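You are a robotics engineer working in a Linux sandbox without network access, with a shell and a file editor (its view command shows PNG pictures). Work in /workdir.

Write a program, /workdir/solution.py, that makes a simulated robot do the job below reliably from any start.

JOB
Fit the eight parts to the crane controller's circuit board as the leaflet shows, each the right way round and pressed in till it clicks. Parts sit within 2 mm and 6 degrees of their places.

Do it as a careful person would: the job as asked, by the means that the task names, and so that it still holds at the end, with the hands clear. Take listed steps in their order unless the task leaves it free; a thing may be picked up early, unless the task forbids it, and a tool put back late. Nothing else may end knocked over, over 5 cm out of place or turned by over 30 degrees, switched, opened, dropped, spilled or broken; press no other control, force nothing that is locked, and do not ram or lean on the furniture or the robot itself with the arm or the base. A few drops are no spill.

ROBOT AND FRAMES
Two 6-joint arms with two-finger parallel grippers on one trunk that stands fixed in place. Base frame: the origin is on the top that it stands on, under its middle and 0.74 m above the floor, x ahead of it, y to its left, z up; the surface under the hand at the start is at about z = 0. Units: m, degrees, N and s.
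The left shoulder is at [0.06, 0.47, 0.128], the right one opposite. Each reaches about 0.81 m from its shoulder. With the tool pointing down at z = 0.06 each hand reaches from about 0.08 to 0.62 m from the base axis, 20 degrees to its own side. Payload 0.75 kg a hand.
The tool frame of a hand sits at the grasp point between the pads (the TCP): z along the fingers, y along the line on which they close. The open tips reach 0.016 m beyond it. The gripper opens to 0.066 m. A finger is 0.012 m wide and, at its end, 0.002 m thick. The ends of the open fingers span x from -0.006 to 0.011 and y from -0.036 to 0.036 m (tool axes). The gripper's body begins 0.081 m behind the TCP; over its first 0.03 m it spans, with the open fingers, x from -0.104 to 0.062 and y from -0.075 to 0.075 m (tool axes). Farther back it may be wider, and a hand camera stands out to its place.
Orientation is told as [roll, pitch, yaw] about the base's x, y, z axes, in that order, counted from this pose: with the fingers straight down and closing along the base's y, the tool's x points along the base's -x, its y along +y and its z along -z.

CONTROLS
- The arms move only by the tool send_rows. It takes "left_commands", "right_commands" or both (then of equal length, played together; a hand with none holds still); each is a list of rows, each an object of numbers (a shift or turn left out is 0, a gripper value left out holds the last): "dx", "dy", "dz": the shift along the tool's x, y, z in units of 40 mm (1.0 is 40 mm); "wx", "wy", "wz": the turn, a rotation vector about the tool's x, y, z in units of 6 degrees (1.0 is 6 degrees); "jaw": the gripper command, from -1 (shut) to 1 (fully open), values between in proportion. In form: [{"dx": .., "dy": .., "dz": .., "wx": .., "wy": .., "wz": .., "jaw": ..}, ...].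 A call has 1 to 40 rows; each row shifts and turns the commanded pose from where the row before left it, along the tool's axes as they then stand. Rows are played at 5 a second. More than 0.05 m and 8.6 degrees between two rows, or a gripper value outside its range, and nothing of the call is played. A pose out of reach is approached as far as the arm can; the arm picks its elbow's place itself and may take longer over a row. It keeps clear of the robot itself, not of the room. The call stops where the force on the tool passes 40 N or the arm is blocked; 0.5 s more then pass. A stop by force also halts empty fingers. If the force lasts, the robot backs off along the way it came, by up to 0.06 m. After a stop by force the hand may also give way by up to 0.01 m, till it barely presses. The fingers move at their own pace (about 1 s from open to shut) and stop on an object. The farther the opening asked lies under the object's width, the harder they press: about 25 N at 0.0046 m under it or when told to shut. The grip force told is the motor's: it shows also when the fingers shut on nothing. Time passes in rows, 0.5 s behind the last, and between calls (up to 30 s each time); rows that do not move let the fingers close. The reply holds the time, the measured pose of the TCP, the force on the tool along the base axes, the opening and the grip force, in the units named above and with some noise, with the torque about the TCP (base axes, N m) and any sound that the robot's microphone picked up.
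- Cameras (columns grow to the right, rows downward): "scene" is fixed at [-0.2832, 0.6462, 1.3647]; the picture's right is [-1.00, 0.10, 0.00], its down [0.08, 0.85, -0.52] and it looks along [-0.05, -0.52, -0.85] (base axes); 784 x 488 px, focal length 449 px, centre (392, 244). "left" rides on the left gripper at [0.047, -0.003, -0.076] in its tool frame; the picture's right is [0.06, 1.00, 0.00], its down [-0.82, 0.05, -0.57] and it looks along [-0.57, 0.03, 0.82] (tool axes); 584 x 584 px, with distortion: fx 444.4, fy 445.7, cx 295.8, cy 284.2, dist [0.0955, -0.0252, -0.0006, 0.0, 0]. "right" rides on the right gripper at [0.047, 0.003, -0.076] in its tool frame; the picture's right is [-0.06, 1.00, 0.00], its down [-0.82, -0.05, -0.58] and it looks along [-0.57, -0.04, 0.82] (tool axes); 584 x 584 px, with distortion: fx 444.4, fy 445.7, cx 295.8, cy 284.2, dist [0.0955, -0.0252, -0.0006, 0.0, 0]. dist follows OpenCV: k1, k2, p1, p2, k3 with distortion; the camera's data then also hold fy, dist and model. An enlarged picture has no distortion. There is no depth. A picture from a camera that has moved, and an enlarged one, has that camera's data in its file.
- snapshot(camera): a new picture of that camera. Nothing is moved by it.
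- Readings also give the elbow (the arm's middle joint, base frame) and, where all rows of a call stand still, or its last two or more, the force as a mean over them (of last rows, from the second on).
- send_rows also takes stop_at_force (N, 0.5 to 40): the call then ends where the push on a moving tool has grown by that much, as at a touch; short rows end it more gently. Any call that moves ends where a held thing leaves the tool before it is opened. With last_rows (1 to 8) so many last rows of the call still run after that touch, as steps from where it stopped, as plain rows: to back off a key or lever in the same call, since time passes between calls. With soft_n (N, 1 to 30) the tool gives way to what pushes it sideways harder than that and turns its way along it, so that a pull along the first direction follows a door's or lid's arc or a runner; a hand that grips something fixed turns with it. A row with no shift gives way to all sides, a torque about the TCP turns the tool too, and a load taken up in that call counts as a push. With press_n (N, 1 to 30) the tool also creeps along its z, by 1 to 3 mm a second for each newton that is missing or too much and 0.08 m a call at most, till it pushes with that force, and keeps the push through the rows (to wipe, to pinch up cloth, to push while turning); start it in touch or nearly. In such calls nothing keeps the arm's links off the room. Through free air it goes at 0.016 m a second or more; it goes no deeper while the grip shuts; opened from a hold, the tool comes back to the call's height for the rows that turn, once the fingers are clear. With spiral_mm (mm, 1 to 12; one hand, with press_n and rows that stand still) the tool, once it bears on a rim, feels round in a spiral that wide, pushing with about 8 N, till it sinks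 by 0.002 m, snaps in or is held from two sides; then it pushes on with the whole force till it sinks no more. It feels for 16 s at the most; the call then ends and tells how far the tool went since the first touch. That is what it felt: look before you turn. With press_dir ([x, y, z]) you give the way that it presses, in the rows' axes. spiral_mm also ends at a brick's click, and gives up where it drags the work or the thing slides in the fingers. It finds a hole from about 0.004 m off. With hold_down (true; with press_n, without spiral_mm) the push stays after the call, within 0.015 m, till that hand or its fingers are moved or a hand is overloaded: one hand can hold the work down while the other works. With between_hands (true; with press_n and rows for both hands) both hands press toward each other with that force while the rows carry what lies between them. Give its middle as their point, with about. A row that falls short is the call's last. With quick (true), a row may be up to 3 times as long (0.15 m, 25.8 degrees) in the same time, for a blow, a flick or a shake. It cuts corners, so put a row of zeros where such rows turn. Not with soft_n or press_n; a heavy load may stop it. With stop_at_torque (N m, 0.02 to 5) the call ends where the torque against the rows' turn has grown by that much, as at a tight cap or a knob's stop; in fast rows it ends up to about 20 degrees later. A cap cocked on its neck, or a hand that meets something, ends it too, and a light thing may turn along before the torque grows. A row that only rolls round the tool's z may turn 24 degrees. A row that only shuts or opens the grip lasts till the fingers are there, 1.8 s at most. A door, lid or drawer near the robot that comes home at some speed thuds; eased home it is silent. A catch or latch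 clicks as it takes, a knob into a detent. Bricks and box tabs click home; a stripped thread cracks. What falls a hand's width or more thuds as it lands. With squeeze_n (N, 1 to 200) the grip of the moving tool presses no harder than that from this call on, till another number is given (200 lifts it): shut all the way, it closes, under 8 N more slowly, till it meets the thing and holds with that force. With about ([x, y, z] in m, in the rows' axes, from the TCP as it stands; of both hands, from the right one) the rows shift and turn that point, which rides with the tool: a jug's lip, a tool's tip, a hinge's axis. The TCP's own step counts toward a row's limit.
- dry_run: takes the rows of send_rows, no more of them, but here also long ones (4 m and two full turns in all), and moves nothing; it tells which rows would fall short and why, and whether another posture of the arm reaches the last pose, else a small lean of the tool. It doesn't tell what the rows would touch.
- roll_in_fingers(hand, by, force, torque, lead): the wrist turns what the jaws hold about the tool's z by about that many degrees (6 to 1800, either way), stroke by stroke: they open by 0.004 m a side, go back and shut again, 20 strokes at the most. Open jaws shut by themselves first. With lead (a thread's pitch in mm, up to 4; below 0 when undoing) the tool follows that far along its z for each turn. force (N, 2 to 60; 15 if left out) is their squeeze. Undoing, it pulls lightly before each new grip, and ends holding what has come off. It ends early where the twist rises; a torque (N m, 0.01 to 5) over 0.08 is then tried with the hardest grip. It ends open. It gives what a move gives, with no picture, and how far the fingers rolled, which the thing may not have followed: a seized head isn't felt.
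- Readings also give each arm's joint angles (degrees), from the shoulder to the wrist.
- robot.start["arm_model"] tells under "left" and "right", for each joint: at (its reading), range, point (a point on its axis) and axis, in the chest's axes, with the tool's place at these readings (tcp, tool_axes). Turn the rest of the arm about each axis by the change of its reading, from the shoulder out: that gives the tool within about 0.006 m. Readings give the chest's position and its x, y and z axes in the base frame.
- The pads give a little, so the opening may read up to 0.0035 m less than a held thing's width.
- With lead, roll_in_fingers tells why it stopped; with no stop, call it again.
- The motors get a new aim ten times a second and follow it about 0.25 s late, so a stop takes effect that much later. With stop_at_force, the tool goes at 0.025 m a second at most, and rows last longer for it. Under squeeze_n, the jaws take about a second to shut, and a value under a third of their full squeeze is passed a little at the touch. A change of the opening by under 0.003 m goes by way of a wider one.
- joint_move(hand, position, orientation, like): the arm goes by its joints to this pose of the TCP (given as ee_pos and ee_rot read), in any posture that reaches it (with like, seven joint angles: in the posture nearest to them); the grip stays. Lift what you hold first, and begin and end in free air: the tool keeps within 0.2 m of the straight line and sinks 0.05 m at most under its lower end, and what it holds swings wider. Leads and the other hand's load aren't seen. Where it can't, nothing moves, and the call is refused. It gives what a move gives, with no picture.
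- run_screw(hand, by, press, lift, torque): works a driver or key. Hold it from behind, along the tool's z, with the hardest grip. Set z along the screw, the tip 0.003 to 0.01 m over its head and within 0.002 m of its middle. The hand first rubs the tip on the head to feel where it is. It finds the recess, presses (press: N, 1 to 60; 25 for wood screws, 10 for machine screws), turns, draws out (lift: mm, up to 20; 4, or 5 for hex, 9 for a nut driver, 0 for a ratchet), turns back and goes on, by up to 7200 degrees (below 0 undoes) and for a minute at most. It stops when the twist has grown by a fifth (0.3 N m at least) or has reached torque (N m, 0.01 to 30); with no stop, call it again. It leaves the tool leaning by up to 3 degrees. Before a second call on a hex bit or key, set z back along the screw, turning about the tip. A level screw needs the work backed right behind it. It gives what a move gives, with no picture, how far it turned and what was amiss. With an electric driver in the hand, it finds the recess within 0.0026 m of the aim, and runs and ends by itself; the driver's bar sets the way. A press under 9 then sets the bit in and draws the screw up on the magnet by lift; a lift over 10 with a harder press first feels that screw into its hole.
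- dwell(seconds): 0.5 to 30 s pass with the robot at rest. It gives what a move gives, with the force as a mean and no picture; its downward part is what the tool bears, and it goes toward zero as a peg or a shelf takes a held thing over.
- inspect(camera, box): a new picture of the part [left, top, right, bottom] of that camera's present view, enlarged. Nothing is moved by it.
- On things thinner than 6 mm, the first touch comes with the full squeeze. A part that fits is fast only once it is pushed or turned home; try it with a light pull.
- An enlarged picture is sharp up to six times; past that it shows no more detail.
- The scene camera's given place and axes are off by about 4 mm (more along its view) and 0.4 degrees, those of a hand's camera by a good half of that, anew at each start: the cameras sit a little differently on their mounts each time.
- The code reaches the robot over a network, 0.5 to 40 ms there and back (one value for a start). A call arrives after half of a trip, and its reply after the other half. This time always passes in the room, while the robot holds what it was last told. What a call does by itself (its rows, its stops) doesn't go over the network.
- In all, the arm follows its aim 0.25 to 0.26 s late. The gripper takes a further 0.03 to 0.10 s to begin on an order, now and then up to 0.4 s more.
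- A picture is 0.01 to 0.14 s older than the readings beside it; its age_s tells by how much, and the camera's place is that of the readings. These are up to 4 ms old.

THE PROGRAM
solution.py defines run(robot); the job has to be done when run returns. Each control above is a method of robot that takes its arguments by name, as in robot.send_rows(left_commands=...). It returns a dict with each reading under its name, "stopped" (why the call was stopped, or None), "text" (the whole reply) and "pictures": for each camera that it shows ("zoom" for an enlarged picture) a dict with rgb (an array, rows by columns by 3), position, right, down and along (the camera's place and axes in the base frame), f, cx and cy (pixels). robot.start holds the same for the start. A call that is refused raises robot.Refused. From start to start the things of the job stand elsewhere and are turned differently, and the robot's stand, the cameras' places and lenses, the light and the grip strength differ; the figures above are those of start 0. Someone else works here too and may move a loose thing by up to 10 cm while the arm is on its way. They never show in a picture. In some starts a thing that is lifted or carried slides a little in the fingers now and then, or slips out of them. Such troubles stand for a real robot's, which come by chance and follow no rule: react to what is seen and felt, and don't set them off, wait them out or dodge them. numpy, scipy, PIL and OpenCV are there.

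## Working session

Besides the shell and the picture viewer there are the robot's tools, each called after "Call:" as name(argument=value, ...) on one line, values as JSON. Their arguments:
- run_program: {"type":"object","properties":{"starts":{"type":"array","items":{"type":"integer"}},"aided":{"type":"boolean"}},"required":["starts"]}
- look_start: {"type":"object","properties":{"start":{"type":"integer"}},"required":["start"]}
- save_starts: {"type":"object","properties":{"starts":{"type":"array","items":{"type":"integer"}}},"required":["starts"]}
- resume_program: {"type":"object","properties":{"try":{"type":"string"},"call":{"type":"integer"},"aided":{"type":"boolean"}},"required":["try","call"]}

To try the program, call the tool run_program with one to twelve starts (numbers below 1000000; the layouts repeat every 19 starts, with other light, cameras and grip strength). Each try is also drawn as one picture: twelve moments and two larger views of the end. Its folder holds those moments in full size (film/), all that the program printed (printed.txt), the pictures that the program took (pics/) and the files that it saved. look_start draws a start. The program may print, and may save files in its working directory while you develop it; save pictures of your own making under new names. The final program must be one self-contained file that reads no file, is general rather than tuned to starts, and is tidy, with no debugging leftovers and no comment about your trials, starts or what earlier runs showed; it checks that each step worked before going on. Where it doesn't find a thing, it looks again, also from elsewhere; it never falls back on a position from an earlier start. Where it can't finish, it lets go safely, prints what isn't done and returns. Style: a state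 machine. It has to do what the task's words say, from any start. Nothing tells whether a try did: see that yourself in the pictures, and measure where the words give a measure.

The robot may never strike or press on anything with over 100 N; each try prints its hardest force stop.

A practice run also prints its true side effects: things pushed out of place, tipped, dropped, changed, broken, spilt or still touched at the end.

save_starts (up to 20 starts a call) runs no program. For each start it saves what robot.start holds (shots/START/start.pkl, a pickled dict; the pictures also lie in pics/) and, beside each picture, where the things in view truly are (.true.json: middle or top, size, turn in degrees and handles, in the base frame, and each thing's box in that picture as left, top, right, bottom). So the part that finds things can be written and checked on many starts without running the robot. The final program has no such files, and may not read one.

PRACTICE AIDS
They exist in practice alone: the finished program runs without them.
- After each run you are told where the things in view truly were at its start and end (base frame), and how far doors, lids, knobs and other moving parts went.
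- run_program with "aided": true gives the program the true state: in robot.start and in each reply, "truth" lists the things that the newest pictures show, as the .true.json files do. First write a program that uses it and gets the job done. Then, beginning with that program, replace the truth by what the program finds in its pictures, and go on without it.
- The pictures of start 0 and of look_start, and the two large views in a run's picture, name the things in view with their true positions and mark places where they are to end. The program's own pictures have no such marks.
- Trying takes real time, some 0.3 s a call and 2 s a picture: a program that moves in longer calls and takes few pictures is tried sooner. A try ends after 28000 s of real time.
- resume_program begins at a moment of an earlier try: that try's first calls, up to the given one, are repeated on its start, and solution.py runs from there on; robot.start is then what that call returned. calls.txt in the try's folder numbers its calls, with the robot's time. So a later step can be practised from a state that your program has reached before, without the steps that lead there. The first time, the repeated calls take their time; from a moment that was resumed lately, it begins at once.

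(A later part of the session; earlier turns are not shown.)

View /tmp/o.png

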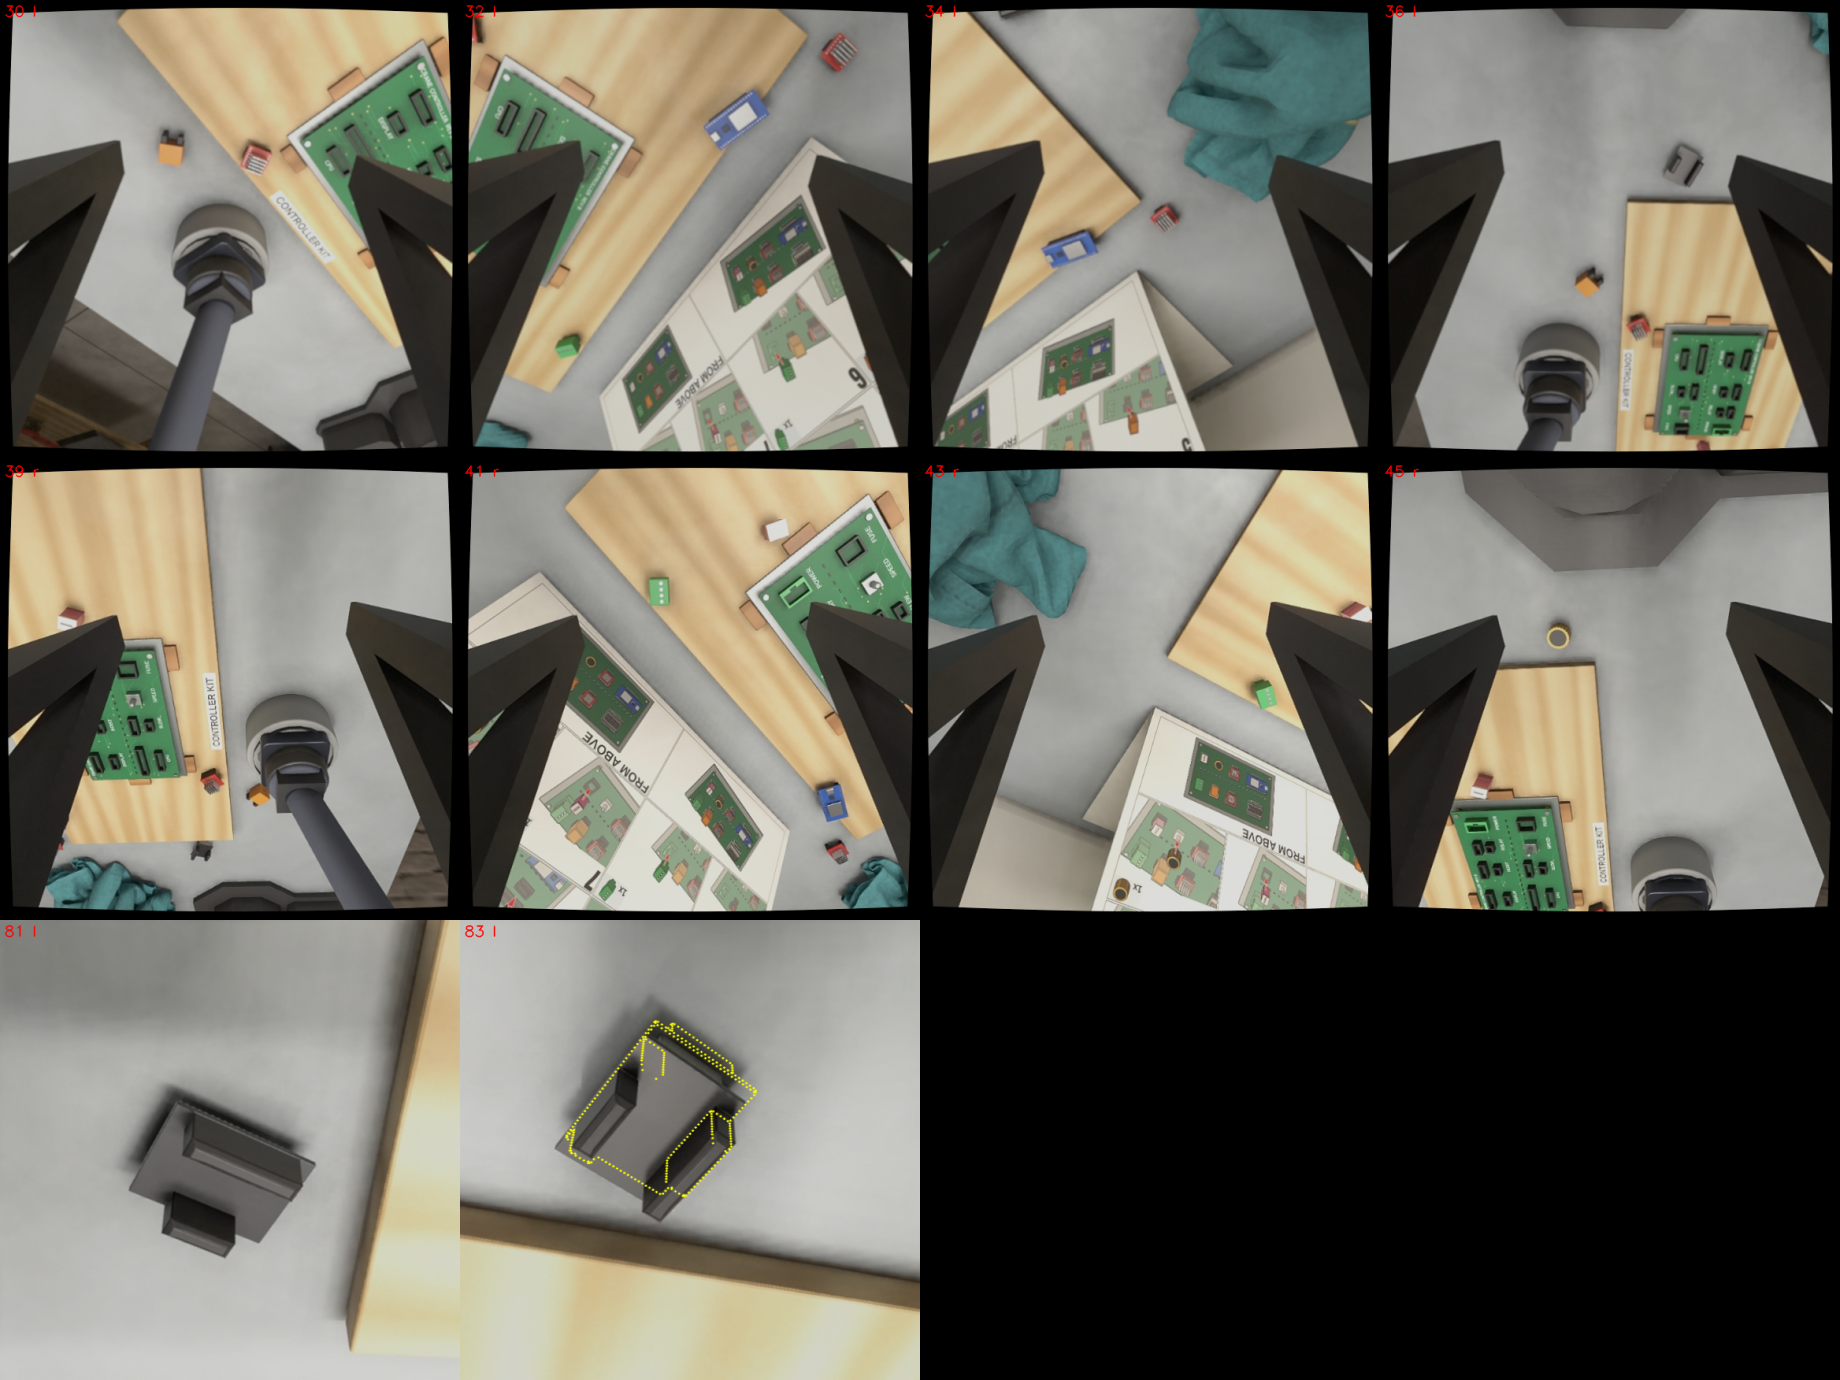

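```bash
cd /workdir; ls; wc -l src/*.py; ls runs | tail -20; df -h /workdir | tail -1; free -m
```

```text
dev
pics
runs
shots
solution.py
src
start0
v
   160 src/a_geom.py
   174 src/b_model.py
   290 src/c_vision.py
   308 src/d_arm.py
   215 src/e_parts.py
   242 src/f_room.py
   247 src/g_plan.py
   433 src/h_job.py
  2069 total
014_start35
014_start36
014_start37
015_start7
016_start0
016_start1
016_start14
016_start17
016_start18
016_start3
016_start6
016_start7
016_start8
016_start9
017_start0
017_start1
017_start14
017_start3
017_start7
017_start8
/dev/vda        252G  2.8G   79G   4% /
               total        used        free      shared  buff/cache   available
Mem:            3984         330        3389          13         490        3653
Swap:              0           0           0
```

```bash
cd /workdir; cat src/a_geom.py src/b_model.py
```

```text
"""Fits the eight parts to the crane controller's circuit board.

Lengths are in mm, angles in degrees, and poses are 4 x 4 matrices in the base frame unless
their name says otherwise. The hand cameras find the board and the parts by laying solid
models over their pictures; the same sightings calibrate the arms. The state machine is Job.
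"""
import copy
import itertools

import cv2
import numpy as np
from scipy.fft import irfft2, rfft2
from scipy.optimize import least_squares
from scipy.spatial import ConvexHull
from scipy.spatial.transform import Rotation

# ---------------------------------------------------------------- geometry

X, Y, Z = np.eye(3)
DOWN = np.diag([-1.0, 1.0, -1.0])


def pose(rot=np.eye(3), pos=(0, 0, 0)):
    rot, pos = np.asarray(rot, float), np.asarray(pos, float)
    out = np.zeros(np.broadcast_shapes(rot.shape[:-2], pos.shape[:-1]) + (4, 4))
    out[..., :3, :3], out[..., :3, 3], out[..., 3, 3] = rot, pos, 1
    return out


def shift(pos):
    return pose(pos=pos)


inv = np.linalg.inv
norm = np.linalg.norm


def unit(v):
    return v / np.maximum(norm(v, axis=-1, keepdims=True), 1e-12)


def carry(m, points):
    """The points, given in the frame m, in the frame that m is given in."""
    return points @ m[:3, :3].T + m[:3, 3]


def carry_each(poses, points):
    return points @ np.swapaxes(poses[..., :3, :3], -1, -2) + poses[..., None, :3, 3]


def spin(vector):
    """Rotation matrices from rotation vectors."""
    vector = np.asarray(vector, float)
    flat = Rotation.from_rotvec(vector.reshape(-1, 3), degrees=True).as_matrix()
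    return flat.reshape(vector.shape + (3,))


def spin_of(rot):
    flat = Rotation.from_matrix(rot.reshape(-1, 3, 3)).as_rotvec(degrees=True)
    return flat.reshape(rot.shape[:-1])


def angle(a, b):
    return np.degrees(np.arccos(np.clip((unit(a) * unit(b)).sum(-1), -1, 1)))


def align(a, b):
    """The least rotation that takes the direction a to b."""
    axis = np.cross(a, b)
    if norm(axis) < 1e-9:
        axis = np.cross(a, [0.3, 0.5, 0.8])
    return spin(unit(axis) * angle(a, b))


def wrap(degrees):
    return (degrees + 180) % 360 - 180


def heading(v):
    return np.degrees(np.arctan2(v[..., 1], v[..., 0]))


def nudge(m, step, centre=(0, 0, 0)):
    """The pose m turned by step[:3] about its point `centre` and shifted by step[3:]."""
    pivot, rot = carry(m, np.asarray(centre, float)), spin(step[:3])
    return pose(rot, pivot + step[3:] - rot @ pivot) @ m


def step_between(a, b, centre=(0, 0, 0)):
    """The step by which nudge takes the pose a to b."""
    centre = np.asarray(centre, float)
    return np.r_[spin_of(b[:3, :3] @ a[:3, :3].T), carry(b, centre) - carry(a, centre)]


def between(a, b, count):
    """Poses along the straight line from a (left out) to b."""
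    step = step_between(a, b)
    return np.array([nudge(a, step * k / count) for k in range(1, count + 1)])


def ring(count):
    a = np.arange(count) * 2 * np.pi / count
    return np.c_[np.cos(a), np.sin(a)]


def box(x, y, length, width, low, high, material, chamfer=0):
    """A solid is the hull of some corners, with a material. The chamfer is at the foot."""
    layers = [(high, 0)] + ([(low + chamfer, 0), (low, chamfer)] if chamfer else [(low, 0)])
    return np.array([(x + a * (length / 2 - cut), y + b * (width / 2 - cut), z)
                     for z, cut in layers for a in (-1, 1) for b in (-1, 1)]), material


def cylinder(x, y, diameter, low, high, material, sides=12, chamfer=0):
    """The chamfer is at the top."""
    layers = [(low, 0)] + ([(high - chamfer, 0), (high, chamfer)] if chamfer else [(high, 0)])
    return np.vstack([np.c_[ring(sides) * (diameter / 2 - cut) + [x, y], np.full(sides, z)]
                      for z, cut in layers]), material


def planes_of(corners):
    planes = ConvexHull(corners).equations
    return planes[np.unique(planes.round(5), axis=0, return_index=True)[1]]


class Shape:
    """Convex solids, with points spread along their edges."""

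    def __init__(self, solids, spacing):
        self.solids = solids
        self.planes = [planes_of(corners) for corners, _ in solids]
        self.material = np.array([material for _, material in solids] + ["ground"])
        self.corners = np.vstack([corners for corners, _ in solids])
        self.centre = (self.corners.min(0) + self.corners.max(0)) / 2
        self.radius = norm(self.corners - self.centre, axis=1).max()
        points, along = [], []
        for corners, _ in solids:
            hull = ConvexHull(corners)
            for i, neighbours in enumerate(hull.neighbors):
                for j in neighbours[neighbours > i]:
                    if hull.equations[i, :3] @ hull.equations[j, :3] < 0.9999:
                        a, b = corners[np.intersect1d(hull.simplices[i], hull.simplices[j])]
                        count = max(1, round(norm(b - a) / spacing))
                        points += [a + (b - a) * (k + 0.5) / count for k in range(count)]
                        along += [b - a] * count
        self.points, self.along = np.array(points), unit(np.array(along))

    def cast(self, eye, rays):
        """Depth, solid (-1 for none) and face normal of what each ray meets first."""
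        depth, solid = np.full(len(rays), np.inf), np.full(len(rays), -1)
        normal = np.zeros((len(rays), 3))
        for k, planes in enumerate(self.planes):
            slope = planes[:, :3] @ rays.T
            slope[slope == 0] = 1e-12
            reach = -(planes[:, :3] @ eye + planes[:, 3])[:, None] / slope
            entries = np.where(slope < 0, reach, -np.inf)
            entry, leave = entries.max(0), np.where(slope > 0, reach, np.inf).min(0)
            hit = np.flatnonzero((entry < leave) & (entry < depth) & (entry > 0))
            depth[hit], solid[hit] = entry[hit], k
            normal[hit] = planes[entries[:, hit].argmax(0), :3]
        return depth, solid, normal


# ---------------------------------------------------------------- the kit

# The board's frame lies on the middle of its top, x along it toward the power socket.
# A part's frame lies under its middle, with the board's axes once it is fitted.
BOARD_HEIGHT = 24.6
WOOD_HEIGHT = 14.0
SOCKET_HEIGHT = 6.75


def headers(row, long, short, height=11.0):
    return [box(0, row, long, 5, 0, height, "black", 1.2),
            box(0, -row, short, 5, 0, height, "black", 1.2)]


def socket(x, y, length, width, wall=1.6):
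    return ([box(x, y + s * (width - wall) / 2, length, wall, 0, SOCKET_HEIGHT, "black")
             for s in (-1, 1)] +
            [box(x + s * (length - wall) / 2, y, wall, width - 2 * wall, 0, SOCKET_HEIGHT, "black")
             for s in (-1, 1)])


def header_sockets(x, y, row, long, short):
    return socket(x, y + row, long + 4.2, 9.2) + socket(x, y - row, short + 4.2, 9.2)


def power_socket(y):
    walls = [(65.35, 67.2, -12.15, 12.15), (67.2, 76.85, 10.3, 12.15), (67.2, 76.85, -12.15, -10.3),
             (76.85, 79.1, 2.8, 12.15), (76.85, 79.1, -12.15, -2.8), (79.1, 81, -12.15, 12.15)]
    return [box((a + b) / 2, y + (c + d) / 2, b - a, d - c, 0, SOCKET_HEIGHT, "green")
            for a, b, c, d in walls]


BOARD_SOLIDS = (
    [box(0, 0, 180, 110, -1.6, 0, "board"), box(0, 0, 194.2, 122.3, -10.6, -8.5, "metal")]
    + header_sockets(-55, -26, 10.5, 40, 26) + header_sockets(-55, 28, 10.5, 26, 16)
    + header_sockets(0, 28, 8.5, 20, 10) + header_sockets(0, -26, 8.5, 20, 10)
    + header_sockets(38, 28, 7, 14, 8) + power_socket(28) + socket(72, -26, 16.3, 19.3, 1.7)
    + [box(38, -26, 13.7, 13.7, 0, 6.9, "metal"), cylinder(38, -26, 6, 6.9, 17.6, "shaft", 12, 1.5)]
    + [cylinder(a * 85.2, b * 50.1, 5.3, 0, 1.3, "metal", 10) for a in (-1, 1) for b in (-1, 1)]
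    + [box(-78 + 9 * k, -3, 3.4, 1.8, 0, 0.2, "black") for k in range(18)])


class Kind(Shape):
    """A kind of part.

    colour: the material that it is told by. weight: its centre of gravity.
    twins: by how many turns about its z it looks and fits the same (0 for all).
    holds: for turning it over, (closing axis, width, x or y across, z) of places to pinch.
    grips: for fitting it, (closing axis, width, height of the fingertips).
    """

    def __init__(self, name, solids, colour, weight, holds, grips, twins=1):
        super().__init__(solids, 1.0)
        self.name, self.colour, self.weight = name, colour, np.array(weight, float)
        self.holds, self.grips, self.twins = holds, grips, twins
        self.materials = sorted(set(self.material[:-1]))
        self.marked = [m for m in self.materials if m not in ("metal", "white")]
        self.hull = self.corners[ConvexHull(self.corners).vertices]
        self.faces, self.top = planes_of(self.hull), self.corners[:, 2].max()
        self.outlines = None

    def come_to_rest(self, rot):
        """The rotation that the part, let go on the table, rolls into."""
        gaps = -(self.faces[:, :3] @ self.weight + self.faces[:, 3])
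        for _ in range(8):
            under = self.faces[(self.faces[:, :3] @ -rot[2] / gaps).argmax(), :3]
            if under @ -rot[2] > 1 - 1e-9:
                break
            rot = align(rot @ under, -Z) @ rot
        return rot

    def apart(self, a, b):
        """The angle between two rotations of the part, as far as it shows."""
        d = a.T @ b
        if self.twins == 0:
            return angle(d[2], Z)
        trace = max(np.trace(d), 2 * d[2, 2] - np.trace(d)) if self.twins == 2 else np.trace(d)
        return np.degrees(np.arccos(np.clip((trace - 1) / 2, -1, 1)))


SCREWS = (-7.7, -2.57, 2.57, 7.7)
PROCESSOR = Kind(
    "processor module",
    headers(10.5, 40, 26) + [
        box(0, 0, 51.7, 25.8, 11, 12.6, "blue"), box(6.1, 0, 19.7, 15.8, 12.6, 15.8, "metal"),
        box(-11, 0, 5.8, 5.8, 12.6, 13.4, "black"), box(-22.5, 0, 7, 8, 12.6, 15.5, "metal")],
    "blue", (0, 0.5, 9.5),
    holds=[(1, 26, u, 7.5) for u in (-7, 0, 7)] + [(0, 52, u, 11.8) for u in (-5, 0, 5)],
    grips=[(1, 26, 8.8)])
DISPLAY = Kind(
    "display module",
    headers(10.5, 26, 16) + [
        box(0, 0, 33.7, 25.8, 11, 12.6, "black"), box(0, 0, 31, 16, 12.6, 20, "white"),
        box(0, 0, 29.8, 13.8, 20, 20.15, "black")],
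    "black", (0, 0.3, 12.5),
    holds=[(1, 26, 0, 8), (0, 34, 0, 11.8)],
    grips=[(1, 26, 8.8), (0, 31, 15.0)])
DRIVER = Kind(
    "motor driver",
    headers(8.5, 20, 10) + [box(0, 0, 21.8, 21.8, 11, 12.6, "red"), box(0, 0, 13.9, 13.9, 12.6, 15.4, "metal")]
    + [box(3.2 * k, 0, 1.2, 14, 15.4, 24, "metal") for k in range(-2, 3)],
    "red", (0, 0.5, 13),
    holds=[(1, 22, 0, 9.5), (0, 22, 0, 11.8)],
    grips=[(1, 22, 8.8), (0, 14, 16.0)])
RELAY = Kind(
    "relay",
    headers(7.1, 14, 8, 8.3) + [box(0, 0, 16.6, 20.6, 8.3, 26.9, "orange")],
    "orange", (0, 0, 16.5),
    holds=[(1, 21, 0, 17), (0, 17, 0, 17)],
    grips=[(1, 21, 14.5), (0, 17, 14.5)])
PLUG = Kind(
    "terminal plug",
    [box(0, 0, 8.8, 19.8, 0, 8.2, "green", 1), box(5.6, 0, 2.4, 5, 0.9, 8.2, "green"),
     box(0, 0, 15.7, 21.6, 8.2, 21.8, "green")]
    + [cylinder(-2, y, 3.6, 21.8, 22.5, "metal", 8) for y in SCREWS]
    + [box(7.95, y, 0.2, 3.3, 12.1, 16.4, "black") for y in SCREWS],
    "green", (0, 0, 12.5),
    holds=[(1, 22, 0, 14), (0, 16, 0, 14)],
    grips=[(1, 22, 12.0), (0, 16, 12.0)])
FUSE = Kind(
    "cartridge fuse",
    [box(0, 0, 11.7, 14.7, 0.1, 20.3, "rose", 1), box(0, 0, 12.8, 15.7, 20.3, 22, "white"),
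     box(0, 0, 2, 10, 22, 22.3, "metal")],
    "rose", (0, 0, 11.3),
    holds=[(1, 15, 0, 11), (0, 12, 0, 11)],
    grips=[(1, 15, 12.0), (0, 12, 12.0)], twins=2)
KNOB = Kind(
    "speed knob",
    [cylinder(0, 0, 19.9, 0, 14.6, "yellow", 24), cylinder(0, 0, 14.8, 14.6, 15, "black", 16),
     cylinder(0, 0, 6.4, -0.05, 0, "hole")],
    "yellow", (0, 0, 7.6),
    holds=[(1, 20, 0, 7.5)],
    grips=[(1, 20, 5.0)], twins=0)
KINDS = (PROCESSOR, DISPLAY, DRIVER, RELAY, PLUG, FUSE, KNOB)


def look_alikes(kind):
    """The kinds that can't be told from this one by their colour alone, itself included."""
    return next((family for family in ((DRIVER, FUSE), (RELAY, KNOB)) if kind in family), (kind,))


class Slot:
    """A place on the board. `mouth` is how far above its seat the part begins to enter."""

    def __init__(self, kind, x, y, z=0.4, mouth=SOCKET_HEIGHT - 0.4):
        self.kind, self.seat, self.mouth = kind, shift([x, y, z]), mouth
        self.filled = False


def leaflet_steps():
    return [Slot(PROCESSOR, -55, -26), Slot(DISPLAY, -55, 28), Slot(DRIVER, 0, 28),
            Slot(DRIVER, 0, -26), Slot(RELAY, 38, 28), Slot(PLUG, 72, 28), Slot(FUSE, 72, -26),
            Slot(KNOB, 38, -26, 8.6, 9.0)]


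# ---------------------------------------------------------------- the gripper

TIP = np.array([3.3, 0.0, 16.0])
# Sections through a finger: z, least and greatest x, inner and outer y beyond half the opening.
FINGER = np.array([[16, -1.6, 8.3, -0.1, 1.6], [-14, -12.6, 14.4, 2.95, 14.1],
                   [-38, -26, 24, 4, 26], [-70, -28, 28, 4, 45]])


def finger_section(k, width, side):
    z, left, right, inner, outer = FINGER[k]
    return np.array([(x, side * (width / 2 + y), z)
                     for x, y in ((left, inner), (right, inner), (right, outer), (left, outer))])


def finger_solids(width):
    return [np.vstack([finger_section(k, width, side), finger_section(k + 1, width, side)])
            for side in (-1, 1) for k in range(len(FINGER) - 1)]
```

```bash
cd /workdir; cat src/c_vision.py
```

```text
# ---------------------------------------------------------------- seeing

# Hue, its tolerance, and the ranges of saturation and brightness.
TINTS = {
    "blue": (224, 14, 0.35, 0.95, 0.12, 1), "red": (3, 7, 0.42, 1, 0.15, 1),
    "orange": (28, 4, 0.66, 1, 0.25, 1), "green": (124, 14, 0.35, 0.85, 0.12, 1),
    "rose": (356, 12, 0.33, 0.55, 0.2, 0.8), "yellow": (41, 6, 0.66, 1, 0.25, 1),
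    "hole": (36, 10, 0.66, 1, 0.1, 0.7), "black": (0, 180, 0, 0.35, 0, 0.24),
    "metal": (40, 180, 0, 0.35, 0.3, 1), "white": (40, 180, 0, 0.35, 0.3, 1),
    "board": (138, 20, 0.3, 1, 0.15, 0.9), "cloth": (180, 14, 0.3, 1, 0.1, 0.9)}


def to_hsv(image):
    hsv = cv2.cvtColor(image / 255, cv2.COLOR_RGB2HSV)
    hsv[..., 1] *= 1.04 * hsv[..., 2] / (hsv[..., 2] + 0.04)
    return hsv


def strangeness(hsv, tint):
    """0 where the colours are of this tint, rising ever more slowly as they differ from it."""
    hue, sat, val = hsv[..., 0], hsv[..., 1], hsv[..., 2]

    def beyond(x, low, high):
        return np.maximum(np.maximum(low - x, x - high), 0)

    off_hue = np.radians(np.maximum(np.abs(wrap(hue - tint[0])) - tint[1], 0)) * sat
    return np.log1p((off_hue ** 2 + beyond(sat, *tint[2:4]) ** 2) * (val / (val + 0.1) / 0.07) ** 2
                    + (beyond(np.sqrt(val), tint[4] ** 0.5, tint[5] ** 0.5) / 0.045) ** 2)


def sample(image, uv, border=cv2.BORDER_REPLICATE):
    uv = uv.astype(np.float32)
    return cv2.remap(image, uv[..., 0], uv[..., 1], cv2.INTER_LINEAR, borderMode=border)


class Picture:
    """A picture without distortion. `free` marks where nothing known hides the view."""

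    def __init__(self, data, camera, gains=1.0):
        self.camera, self.f, self.middle = camera, data["f"], np.array([data["cx"], data["cy"]])
        self.image = (data["rgb"] * gains).astype(np.float32)
        self.free = np.full(self.image.shape[:2], 255, np.uint8)
        if "dist" in data:
            ideal = np.array([[self.f, 0, data["cx"]], [0, self.f, data["cy"]], [0, 0, 1]])
            lens = ideal.copy()
            lens[1, 1] = data["fy"]
            self.image, self.free = (cv2.undistort(a, lens, np.array(data["dist"], float), None, ideal)
                                     for a in (self.image, self.free))
        self.free = cv2.erode((self.free == 255).astype(np.uint8), np.ones((7, 7)), borderValue=0)
        self.maps = {}

    def blurred(self, sigma):
        sigma = round(sigma * 4) / 4
        if sigma not in self.maps:
            self.maps[sigma] = cv2.GaussianBlur(self.image, (0, 0), sigma)
        return self.maps[sigma]

    def unlike(self, material):
        """For each pixel, how strange its colour would be on this material."""
        if material not in self.maps:
            self.maps[material] = strangeness(to_hsv(self.blurred(1.0)), TINTS[material])
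        return self.maps[material]

    def project(self, local):
        return local[..., :2] / np.maximum(local[..., 2:], 1) * self.f + self.middle

    def pixel(self, points):
        return self.project(carry(inv(self.camera), points))

    def rays(self, uv):
        """Rays through these pixels in the base frame, one unit deep."""
        local = np.concatenate([(uv - self.middle) / self.f, np.ones(uv.shape[:-1] + (1,))], -1)
        return local @ self.camera[:3, :3].T

    def at_height(self, uv, height):
        rays, eye = self.rays(uv), self.camera[:3, 3]
        return eye + rays * (height - eye[2]) / np.minimum(rays[..., 2:], -1e-3)

    def scale(self, point):
        """Pixels to the mm at this point."""
        return self.f / max(carry(inv(self.camera), point)[2], 20)

    def shows(self, uv):
        flat = uv.reshape(-1, 1, 2)
        if not len(flat):
            return np.zeros(uv.shape[:-1], bool)
        size = np.array(self.free.shape[::-1]) - 1
        index = np.clip(np.round(flat[:, 0]), 0, size).astype(int)
        return self.free[index[:, 1], index[:, 0]].reshape(uv.shape[:-1]) > 0

    def without(self, solids, margin=1.0):
        """The same picture with these solids, widened by `margin`, marked as hidden."""
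        other = copy.copy(self)
        other.free = self.free.copy()
        for corners in solids:
            local = carry(inv(self.camera), corners)
            if local[:, 2].max() > 20:
                local[:, 2] = np.maximum(local[:, 2], 8)
                outline = cv2.convexHull(np.clip(self.project(local), -3e4, 3e4).astype(np.int32))
                cv2.fillConvexPoly(other.free, outline, 0)
                cv2.polylines(other.free, [outline], True, 0, int(2 * margin * self.f / local[:, 2].max()) + 3)
        return other


def white_balance(pictures):
    """The gains for red, green and blue that make the table in these pictures a middle grey."""
    colours = np.vstack([picture.blurred(1.5)[picture.free > 0][::7] for picture in pictures])
    _, sat, val = to_hsv(colours[None])[0].T
    grey = colours[(sat < 0.14) & (val > 0.3) & (val < 0.95)]
    if len(grey) < 500:
        return np.ones(3)
    return np.median(grey[:, 1:2] / grey, 0) * [1, 1, 0.97] * 150 / np.median(grey[:, 1])


class Edges:
    """The points on a shape's edges that a picture shows, and the materials on their two sides."""

    def __init__(self, shape, picture, m, aside=1.5):
        points = carry(m, shape.points)
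        depth, uv = carry(inv(picture.camera), points)[:, 2], picture.pixel(points)
        tangent = picture.pixel(points + 0.1 * shape.along @ m[:3, :3].T) - uv
        keep = np.flatnonzero((depth > 15) & picture.shows(uv)
                              & (norm(tangent, axis=1) * depth / picture.f > 0.02))
        eye = carry(inv(m), picture.camera[:3, 3])

        def cast(pixels):
            return shape.cast(eye, picture.rays(pixels) @ m[:3, :3])

        keep = keep[cast(uv[keep])[0] > depth[keep] - 0.15]
        across = unit(tangent[keep, ::-1] * [1, -1])
        (_, a, normal_a), (_, b, normal_b) = (cast(uv[keep] + s * aside * across) for s in (-1, 1))
        a, b = shape.material[a], shape.material[b]
        clear = (a != b) | ((a != "ground") & ((normal_a * normal_b).sum(1) < 0.6))
        self.points, self.uv = shape.points[keep[clear]], uv[keep[clear]]
        self.across, self.sides = across[clear], (a[clear], b[clear])


def steepest(picture, uv, across, reach, blur, sides=None):
    """How far along `across` the nearest clear step in colour lies, and how clear it is (0 to 1).

    With `sides`, a step counts only as far as it leads from the one material to the other.
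    """
    pitch = max(0.5, blur / 2)
    offsets = np.arange(-int(reach / pitch) - 4, int(reach / pitch) + 5) * pitch
    spots = uv[:, None] + across[:, None] * offsets[:, None]
    profile = sample(picture.blurred(blur), spots)
    slope = norm(profile[:, 4:-2] - profile[:, 2:-4], axis=2) / (2 * pitch)
    slope *= np.sqrt(130 / (profile[:, 3:-3].mean(2) + 20))
    inner, offsets = slope[:, 1:-1], offsets[4:-4]
    clear = np.clip(inner * blur / 6, 0, 1) * ((inner >= slope[:, :-2]) & (inner > slope[:, 2:]))
    if sides is not None:
        strange, step = np.zeros((2,) + inner.shape)
        for material in TINTS.keys() & set(np.concatenate(sides)):
            unlike = sample(picture.unlike(material), spots)
            a, b = (1.0 * (side == material)[:, None] for side in sides)
            strange += a * unlike[:, :-8] + b * unlike[:, 8:]
            step += (a - b) * (unlike[:, 8:] - unlike[:, :-8])
        clear *= np.exp(-strange / 5) * (0.5 + 0.5 * np.tanh(step + 0.3))
    merit = clear * inner ** 0.25 * np.exp(-0.7 * (offsets / reach) ** 2)
    best, rows = merit.argmax(1), np.arange(len(uv))
    a, b, c = (slope[rows, best + k] for k in range(3))
    fine = np.clip((a - c) / np.minimum(a - 2 * b + c, -1e-6) / 2, -0.5, 0.5)
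    return offsets[best] + pitch * fine, clear[rows, best]


class Fit:
    """Moves a shape till its edges lie on those in some pictures.

    spread: how far the pose may be expected to differ from the first one, as turns and shifts
    about the given axes. The last picture counts as taken from exactly where its camera is
    held to be; the others may lie a little off.
    """

    def __init__(self, shape, pictures, start, spread=(30, 30, 30, 30, 30, 30), axes=np.eye(3)):
        self.shape, self.pictures, self.pose, self.expected = shape, pictures, start, start
        both = np.kron(np.eye(2), axes)
        self.prior = both @ np.diag(1 / np.square(spread, dtype=float)) @ both.T
        self.offsets = np.zeros((len(pictures), 3))
        self.certainty, self.support, self.count = self.prior, 0.0, 0

    def seen_in(self, k):
        return shift(self.offsets[k]) @ self.pose

    def scale(self, k):
        return self.pictures[k].scale(carry(self.pose, self.shape.centre))

    def by_edges(self, *reaches):
        for reach in reaches:
            edges = [Edges(self.shape, p, self.seen_in(k)) for k, p in enumerate(self.pictures)]
            for _ in range(2):
                marks = []
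                for k, (picture, e) in enumerate(zip(self.pictures, edges)):
                    if len(e.points):
                        pixels = max(2.0, reach * self.scale(k))
                        uv = picture.pixel(carry(self.seen_in(k), e.points))
                        off, weight = steepest(picture, uv, e.across, pixels, max(0.75, pixels / 5), e.sides)
                        marks.append((k, e.points, e.across, (uv * e.across).sum(1) + off, weight,
                                      pixels / 2.5))
                self.solve(marks)
        return self

    def solve(self, marks):
        count = len(self.pictures)
        looseness = np.repeat([0.8] * (count - 1) + [0.01], 3)
        for _ in range(3):
            normal = np.diag(np.r_[np.zeros(6), 1 / looseness ** 2])
            normal[:6, :6] = self.prior
            pull = normal @ np.r_[step_between(self.pose, self.expected, self.shape.centre),
                                  -self.offsets.ravel()]
            self.support, self.count = 0.0, 0
            for k, points, across, goal, weight, tolerance in marks:
                picture, m = self.pictures[k], self.seen_in(k)
                points = carry(m, points)
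                local = carry(inv(picture.camera), points)
                miss = goal - (picture.project(local) * across).sum(1)
                slope = (np.c_[across, -(across * local[:, :2]).sum(1) / local[:, 2]]
                         * (picture.f / local[:, 2:])) @ picture.camera[:3, :3].T
                jacobian = np.zeros((len(miss), len(pull)))
                jacobian[:, :3] = np.radians(np.cross(points - carry(m, self.shape.centre), slope))
                jacobian[:, 3:6] = jacobian[:, 6 + 3 * k:9 + 3 * k] = slope
                weight = weight / (1 + (miss / tolerance) ** 2) ** 2
                self.support, self.count = self.support + weight.sum(), self.count + len(miss)
                weight = weight / (1 + (0.25 * self.scale(k)) ** 2 + tolerance ** 2)
                normal += jacobian.T @ (jacobian * weight[:, None])
                pull += jacobian.T @ (weight * miss)
            step = np.linalg.solve(normal, pull)
            self.pose = nudge(self.pose, step[:6], self.shape.centre)
            self.offsets += step[6:].reshape(-1, 3)
            self.certainty = normal[:6, :6]

    @property
    def quality(self):
        """The share of the edge points that found their edge."""
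        return self.support / max(self.count, 20)


def finger_mount(picture, mount, width):
    """The camera's pose in the tool frame, corrected by where the picture shows the fingers."""
    points, along = [], []
    for side in (-1, 1):
        tip, root = finger_section(0, width, side), finger_section(1, width, side)
        for a, b, spots in ((tip[2], root[2], np.linspace(0.05, 0.6, 14)),
                            (tip[0], tip[1], np.linspace(0.15, 0.85, 10)),
                            (tip[0], root[0], np.linspace(0.05, 1, 18))):
            points += [a + (b - a) * k for k in spots]
            along += [unit(b - a)] * len(spots)
    points, along = np.array(points), np.array(along)
    picture.image, picture.maps = np.sqrt(np.minimum(picture.image, 130)) * 16, {}

    def pixels(move, where):
        return picture.project(carry(inv(shift(move) @ mount), where))

    def refine(move, stages):
        for reach, blur in stages:
            uv = pixels(move, points)
            across = unit((pixels(move, points + 0.1 * along) - uv)[:, ::-1] * [1, -1])
            off, weight = steepest(picture, uv, across, reach, blur)
            found = least_squares(lambda x: (((pixels(x, points) - uv) * across).sum(1) - off) * weight,
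                                  move, loss="cauchy", f_scale=reach / 4)
            move = found.x
        return (weight * (np.abs(found.fun) < 0.8)).mean(), move

    stages = ((22, 3), (14, 2), (8, 1.5), (4, 1), (2.5, 0.75))
    quality, move = max((refine(np.array([x, y, 0.0]), stages) for x in (-3, 0, 3) for y in (-2, 2)),
                        key=lambda tried: tried[0])
    return shift(move) @ mount, quality


def board_guesses(picture):
    """Rough poses of the board, from laying its plan over the green in the picture."""
    pitch = 2.0
    green = (np.exp(-picture.unlike("board")) - 0.4) * picture.free
    centre = picture.at_height(picture.middle, BOARD_HEIGHT)
    steps = np.arange(-130, 131) * pitch
    grid = np.dstack(np.meshgrid(steps, steps) + (np.zeros((len(steps),) * 2),))
    plan = np.full((76, 110), -0.6, np.float32)
    for corners, material in BOARD_SOLIDS[:1] + BOARD_SOLIDS[2:]:
        outline = cv2.convexHull(np.round(corners[:, :2] / pitch + [54.5, 37.5]).astype(np.int32))
        cv2.fillConvexPoly(plan, outline, 1.0 if material in ("board", "green") else -1.0)
    found = []
    for yaw in range(-180, 180, 4):
        m = pose(spin(yaw * Z), centre)
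        flat = sample(green.astype(np.float32), picture.pixel(carry(m, grid)), cv2.BORDER_CONSTANT)
        _, merit, _, (u, v) = cv2.minMaxLoc(cv2.matchTemplate(flat, plan, cv2.TM_CCORR))
        found.append((merit, yaw, m @ shift([(u + 54.5 - 130) * pitch, (v + 37.5 - 130) * pitch, 0])))
    found.sort(key=lambda guess: -guess[0])
    other = next(guess for guess in found if abs(wrap(guess[1] - found[0][1])) > 150)
    return [found[0][2], other[2]]
```

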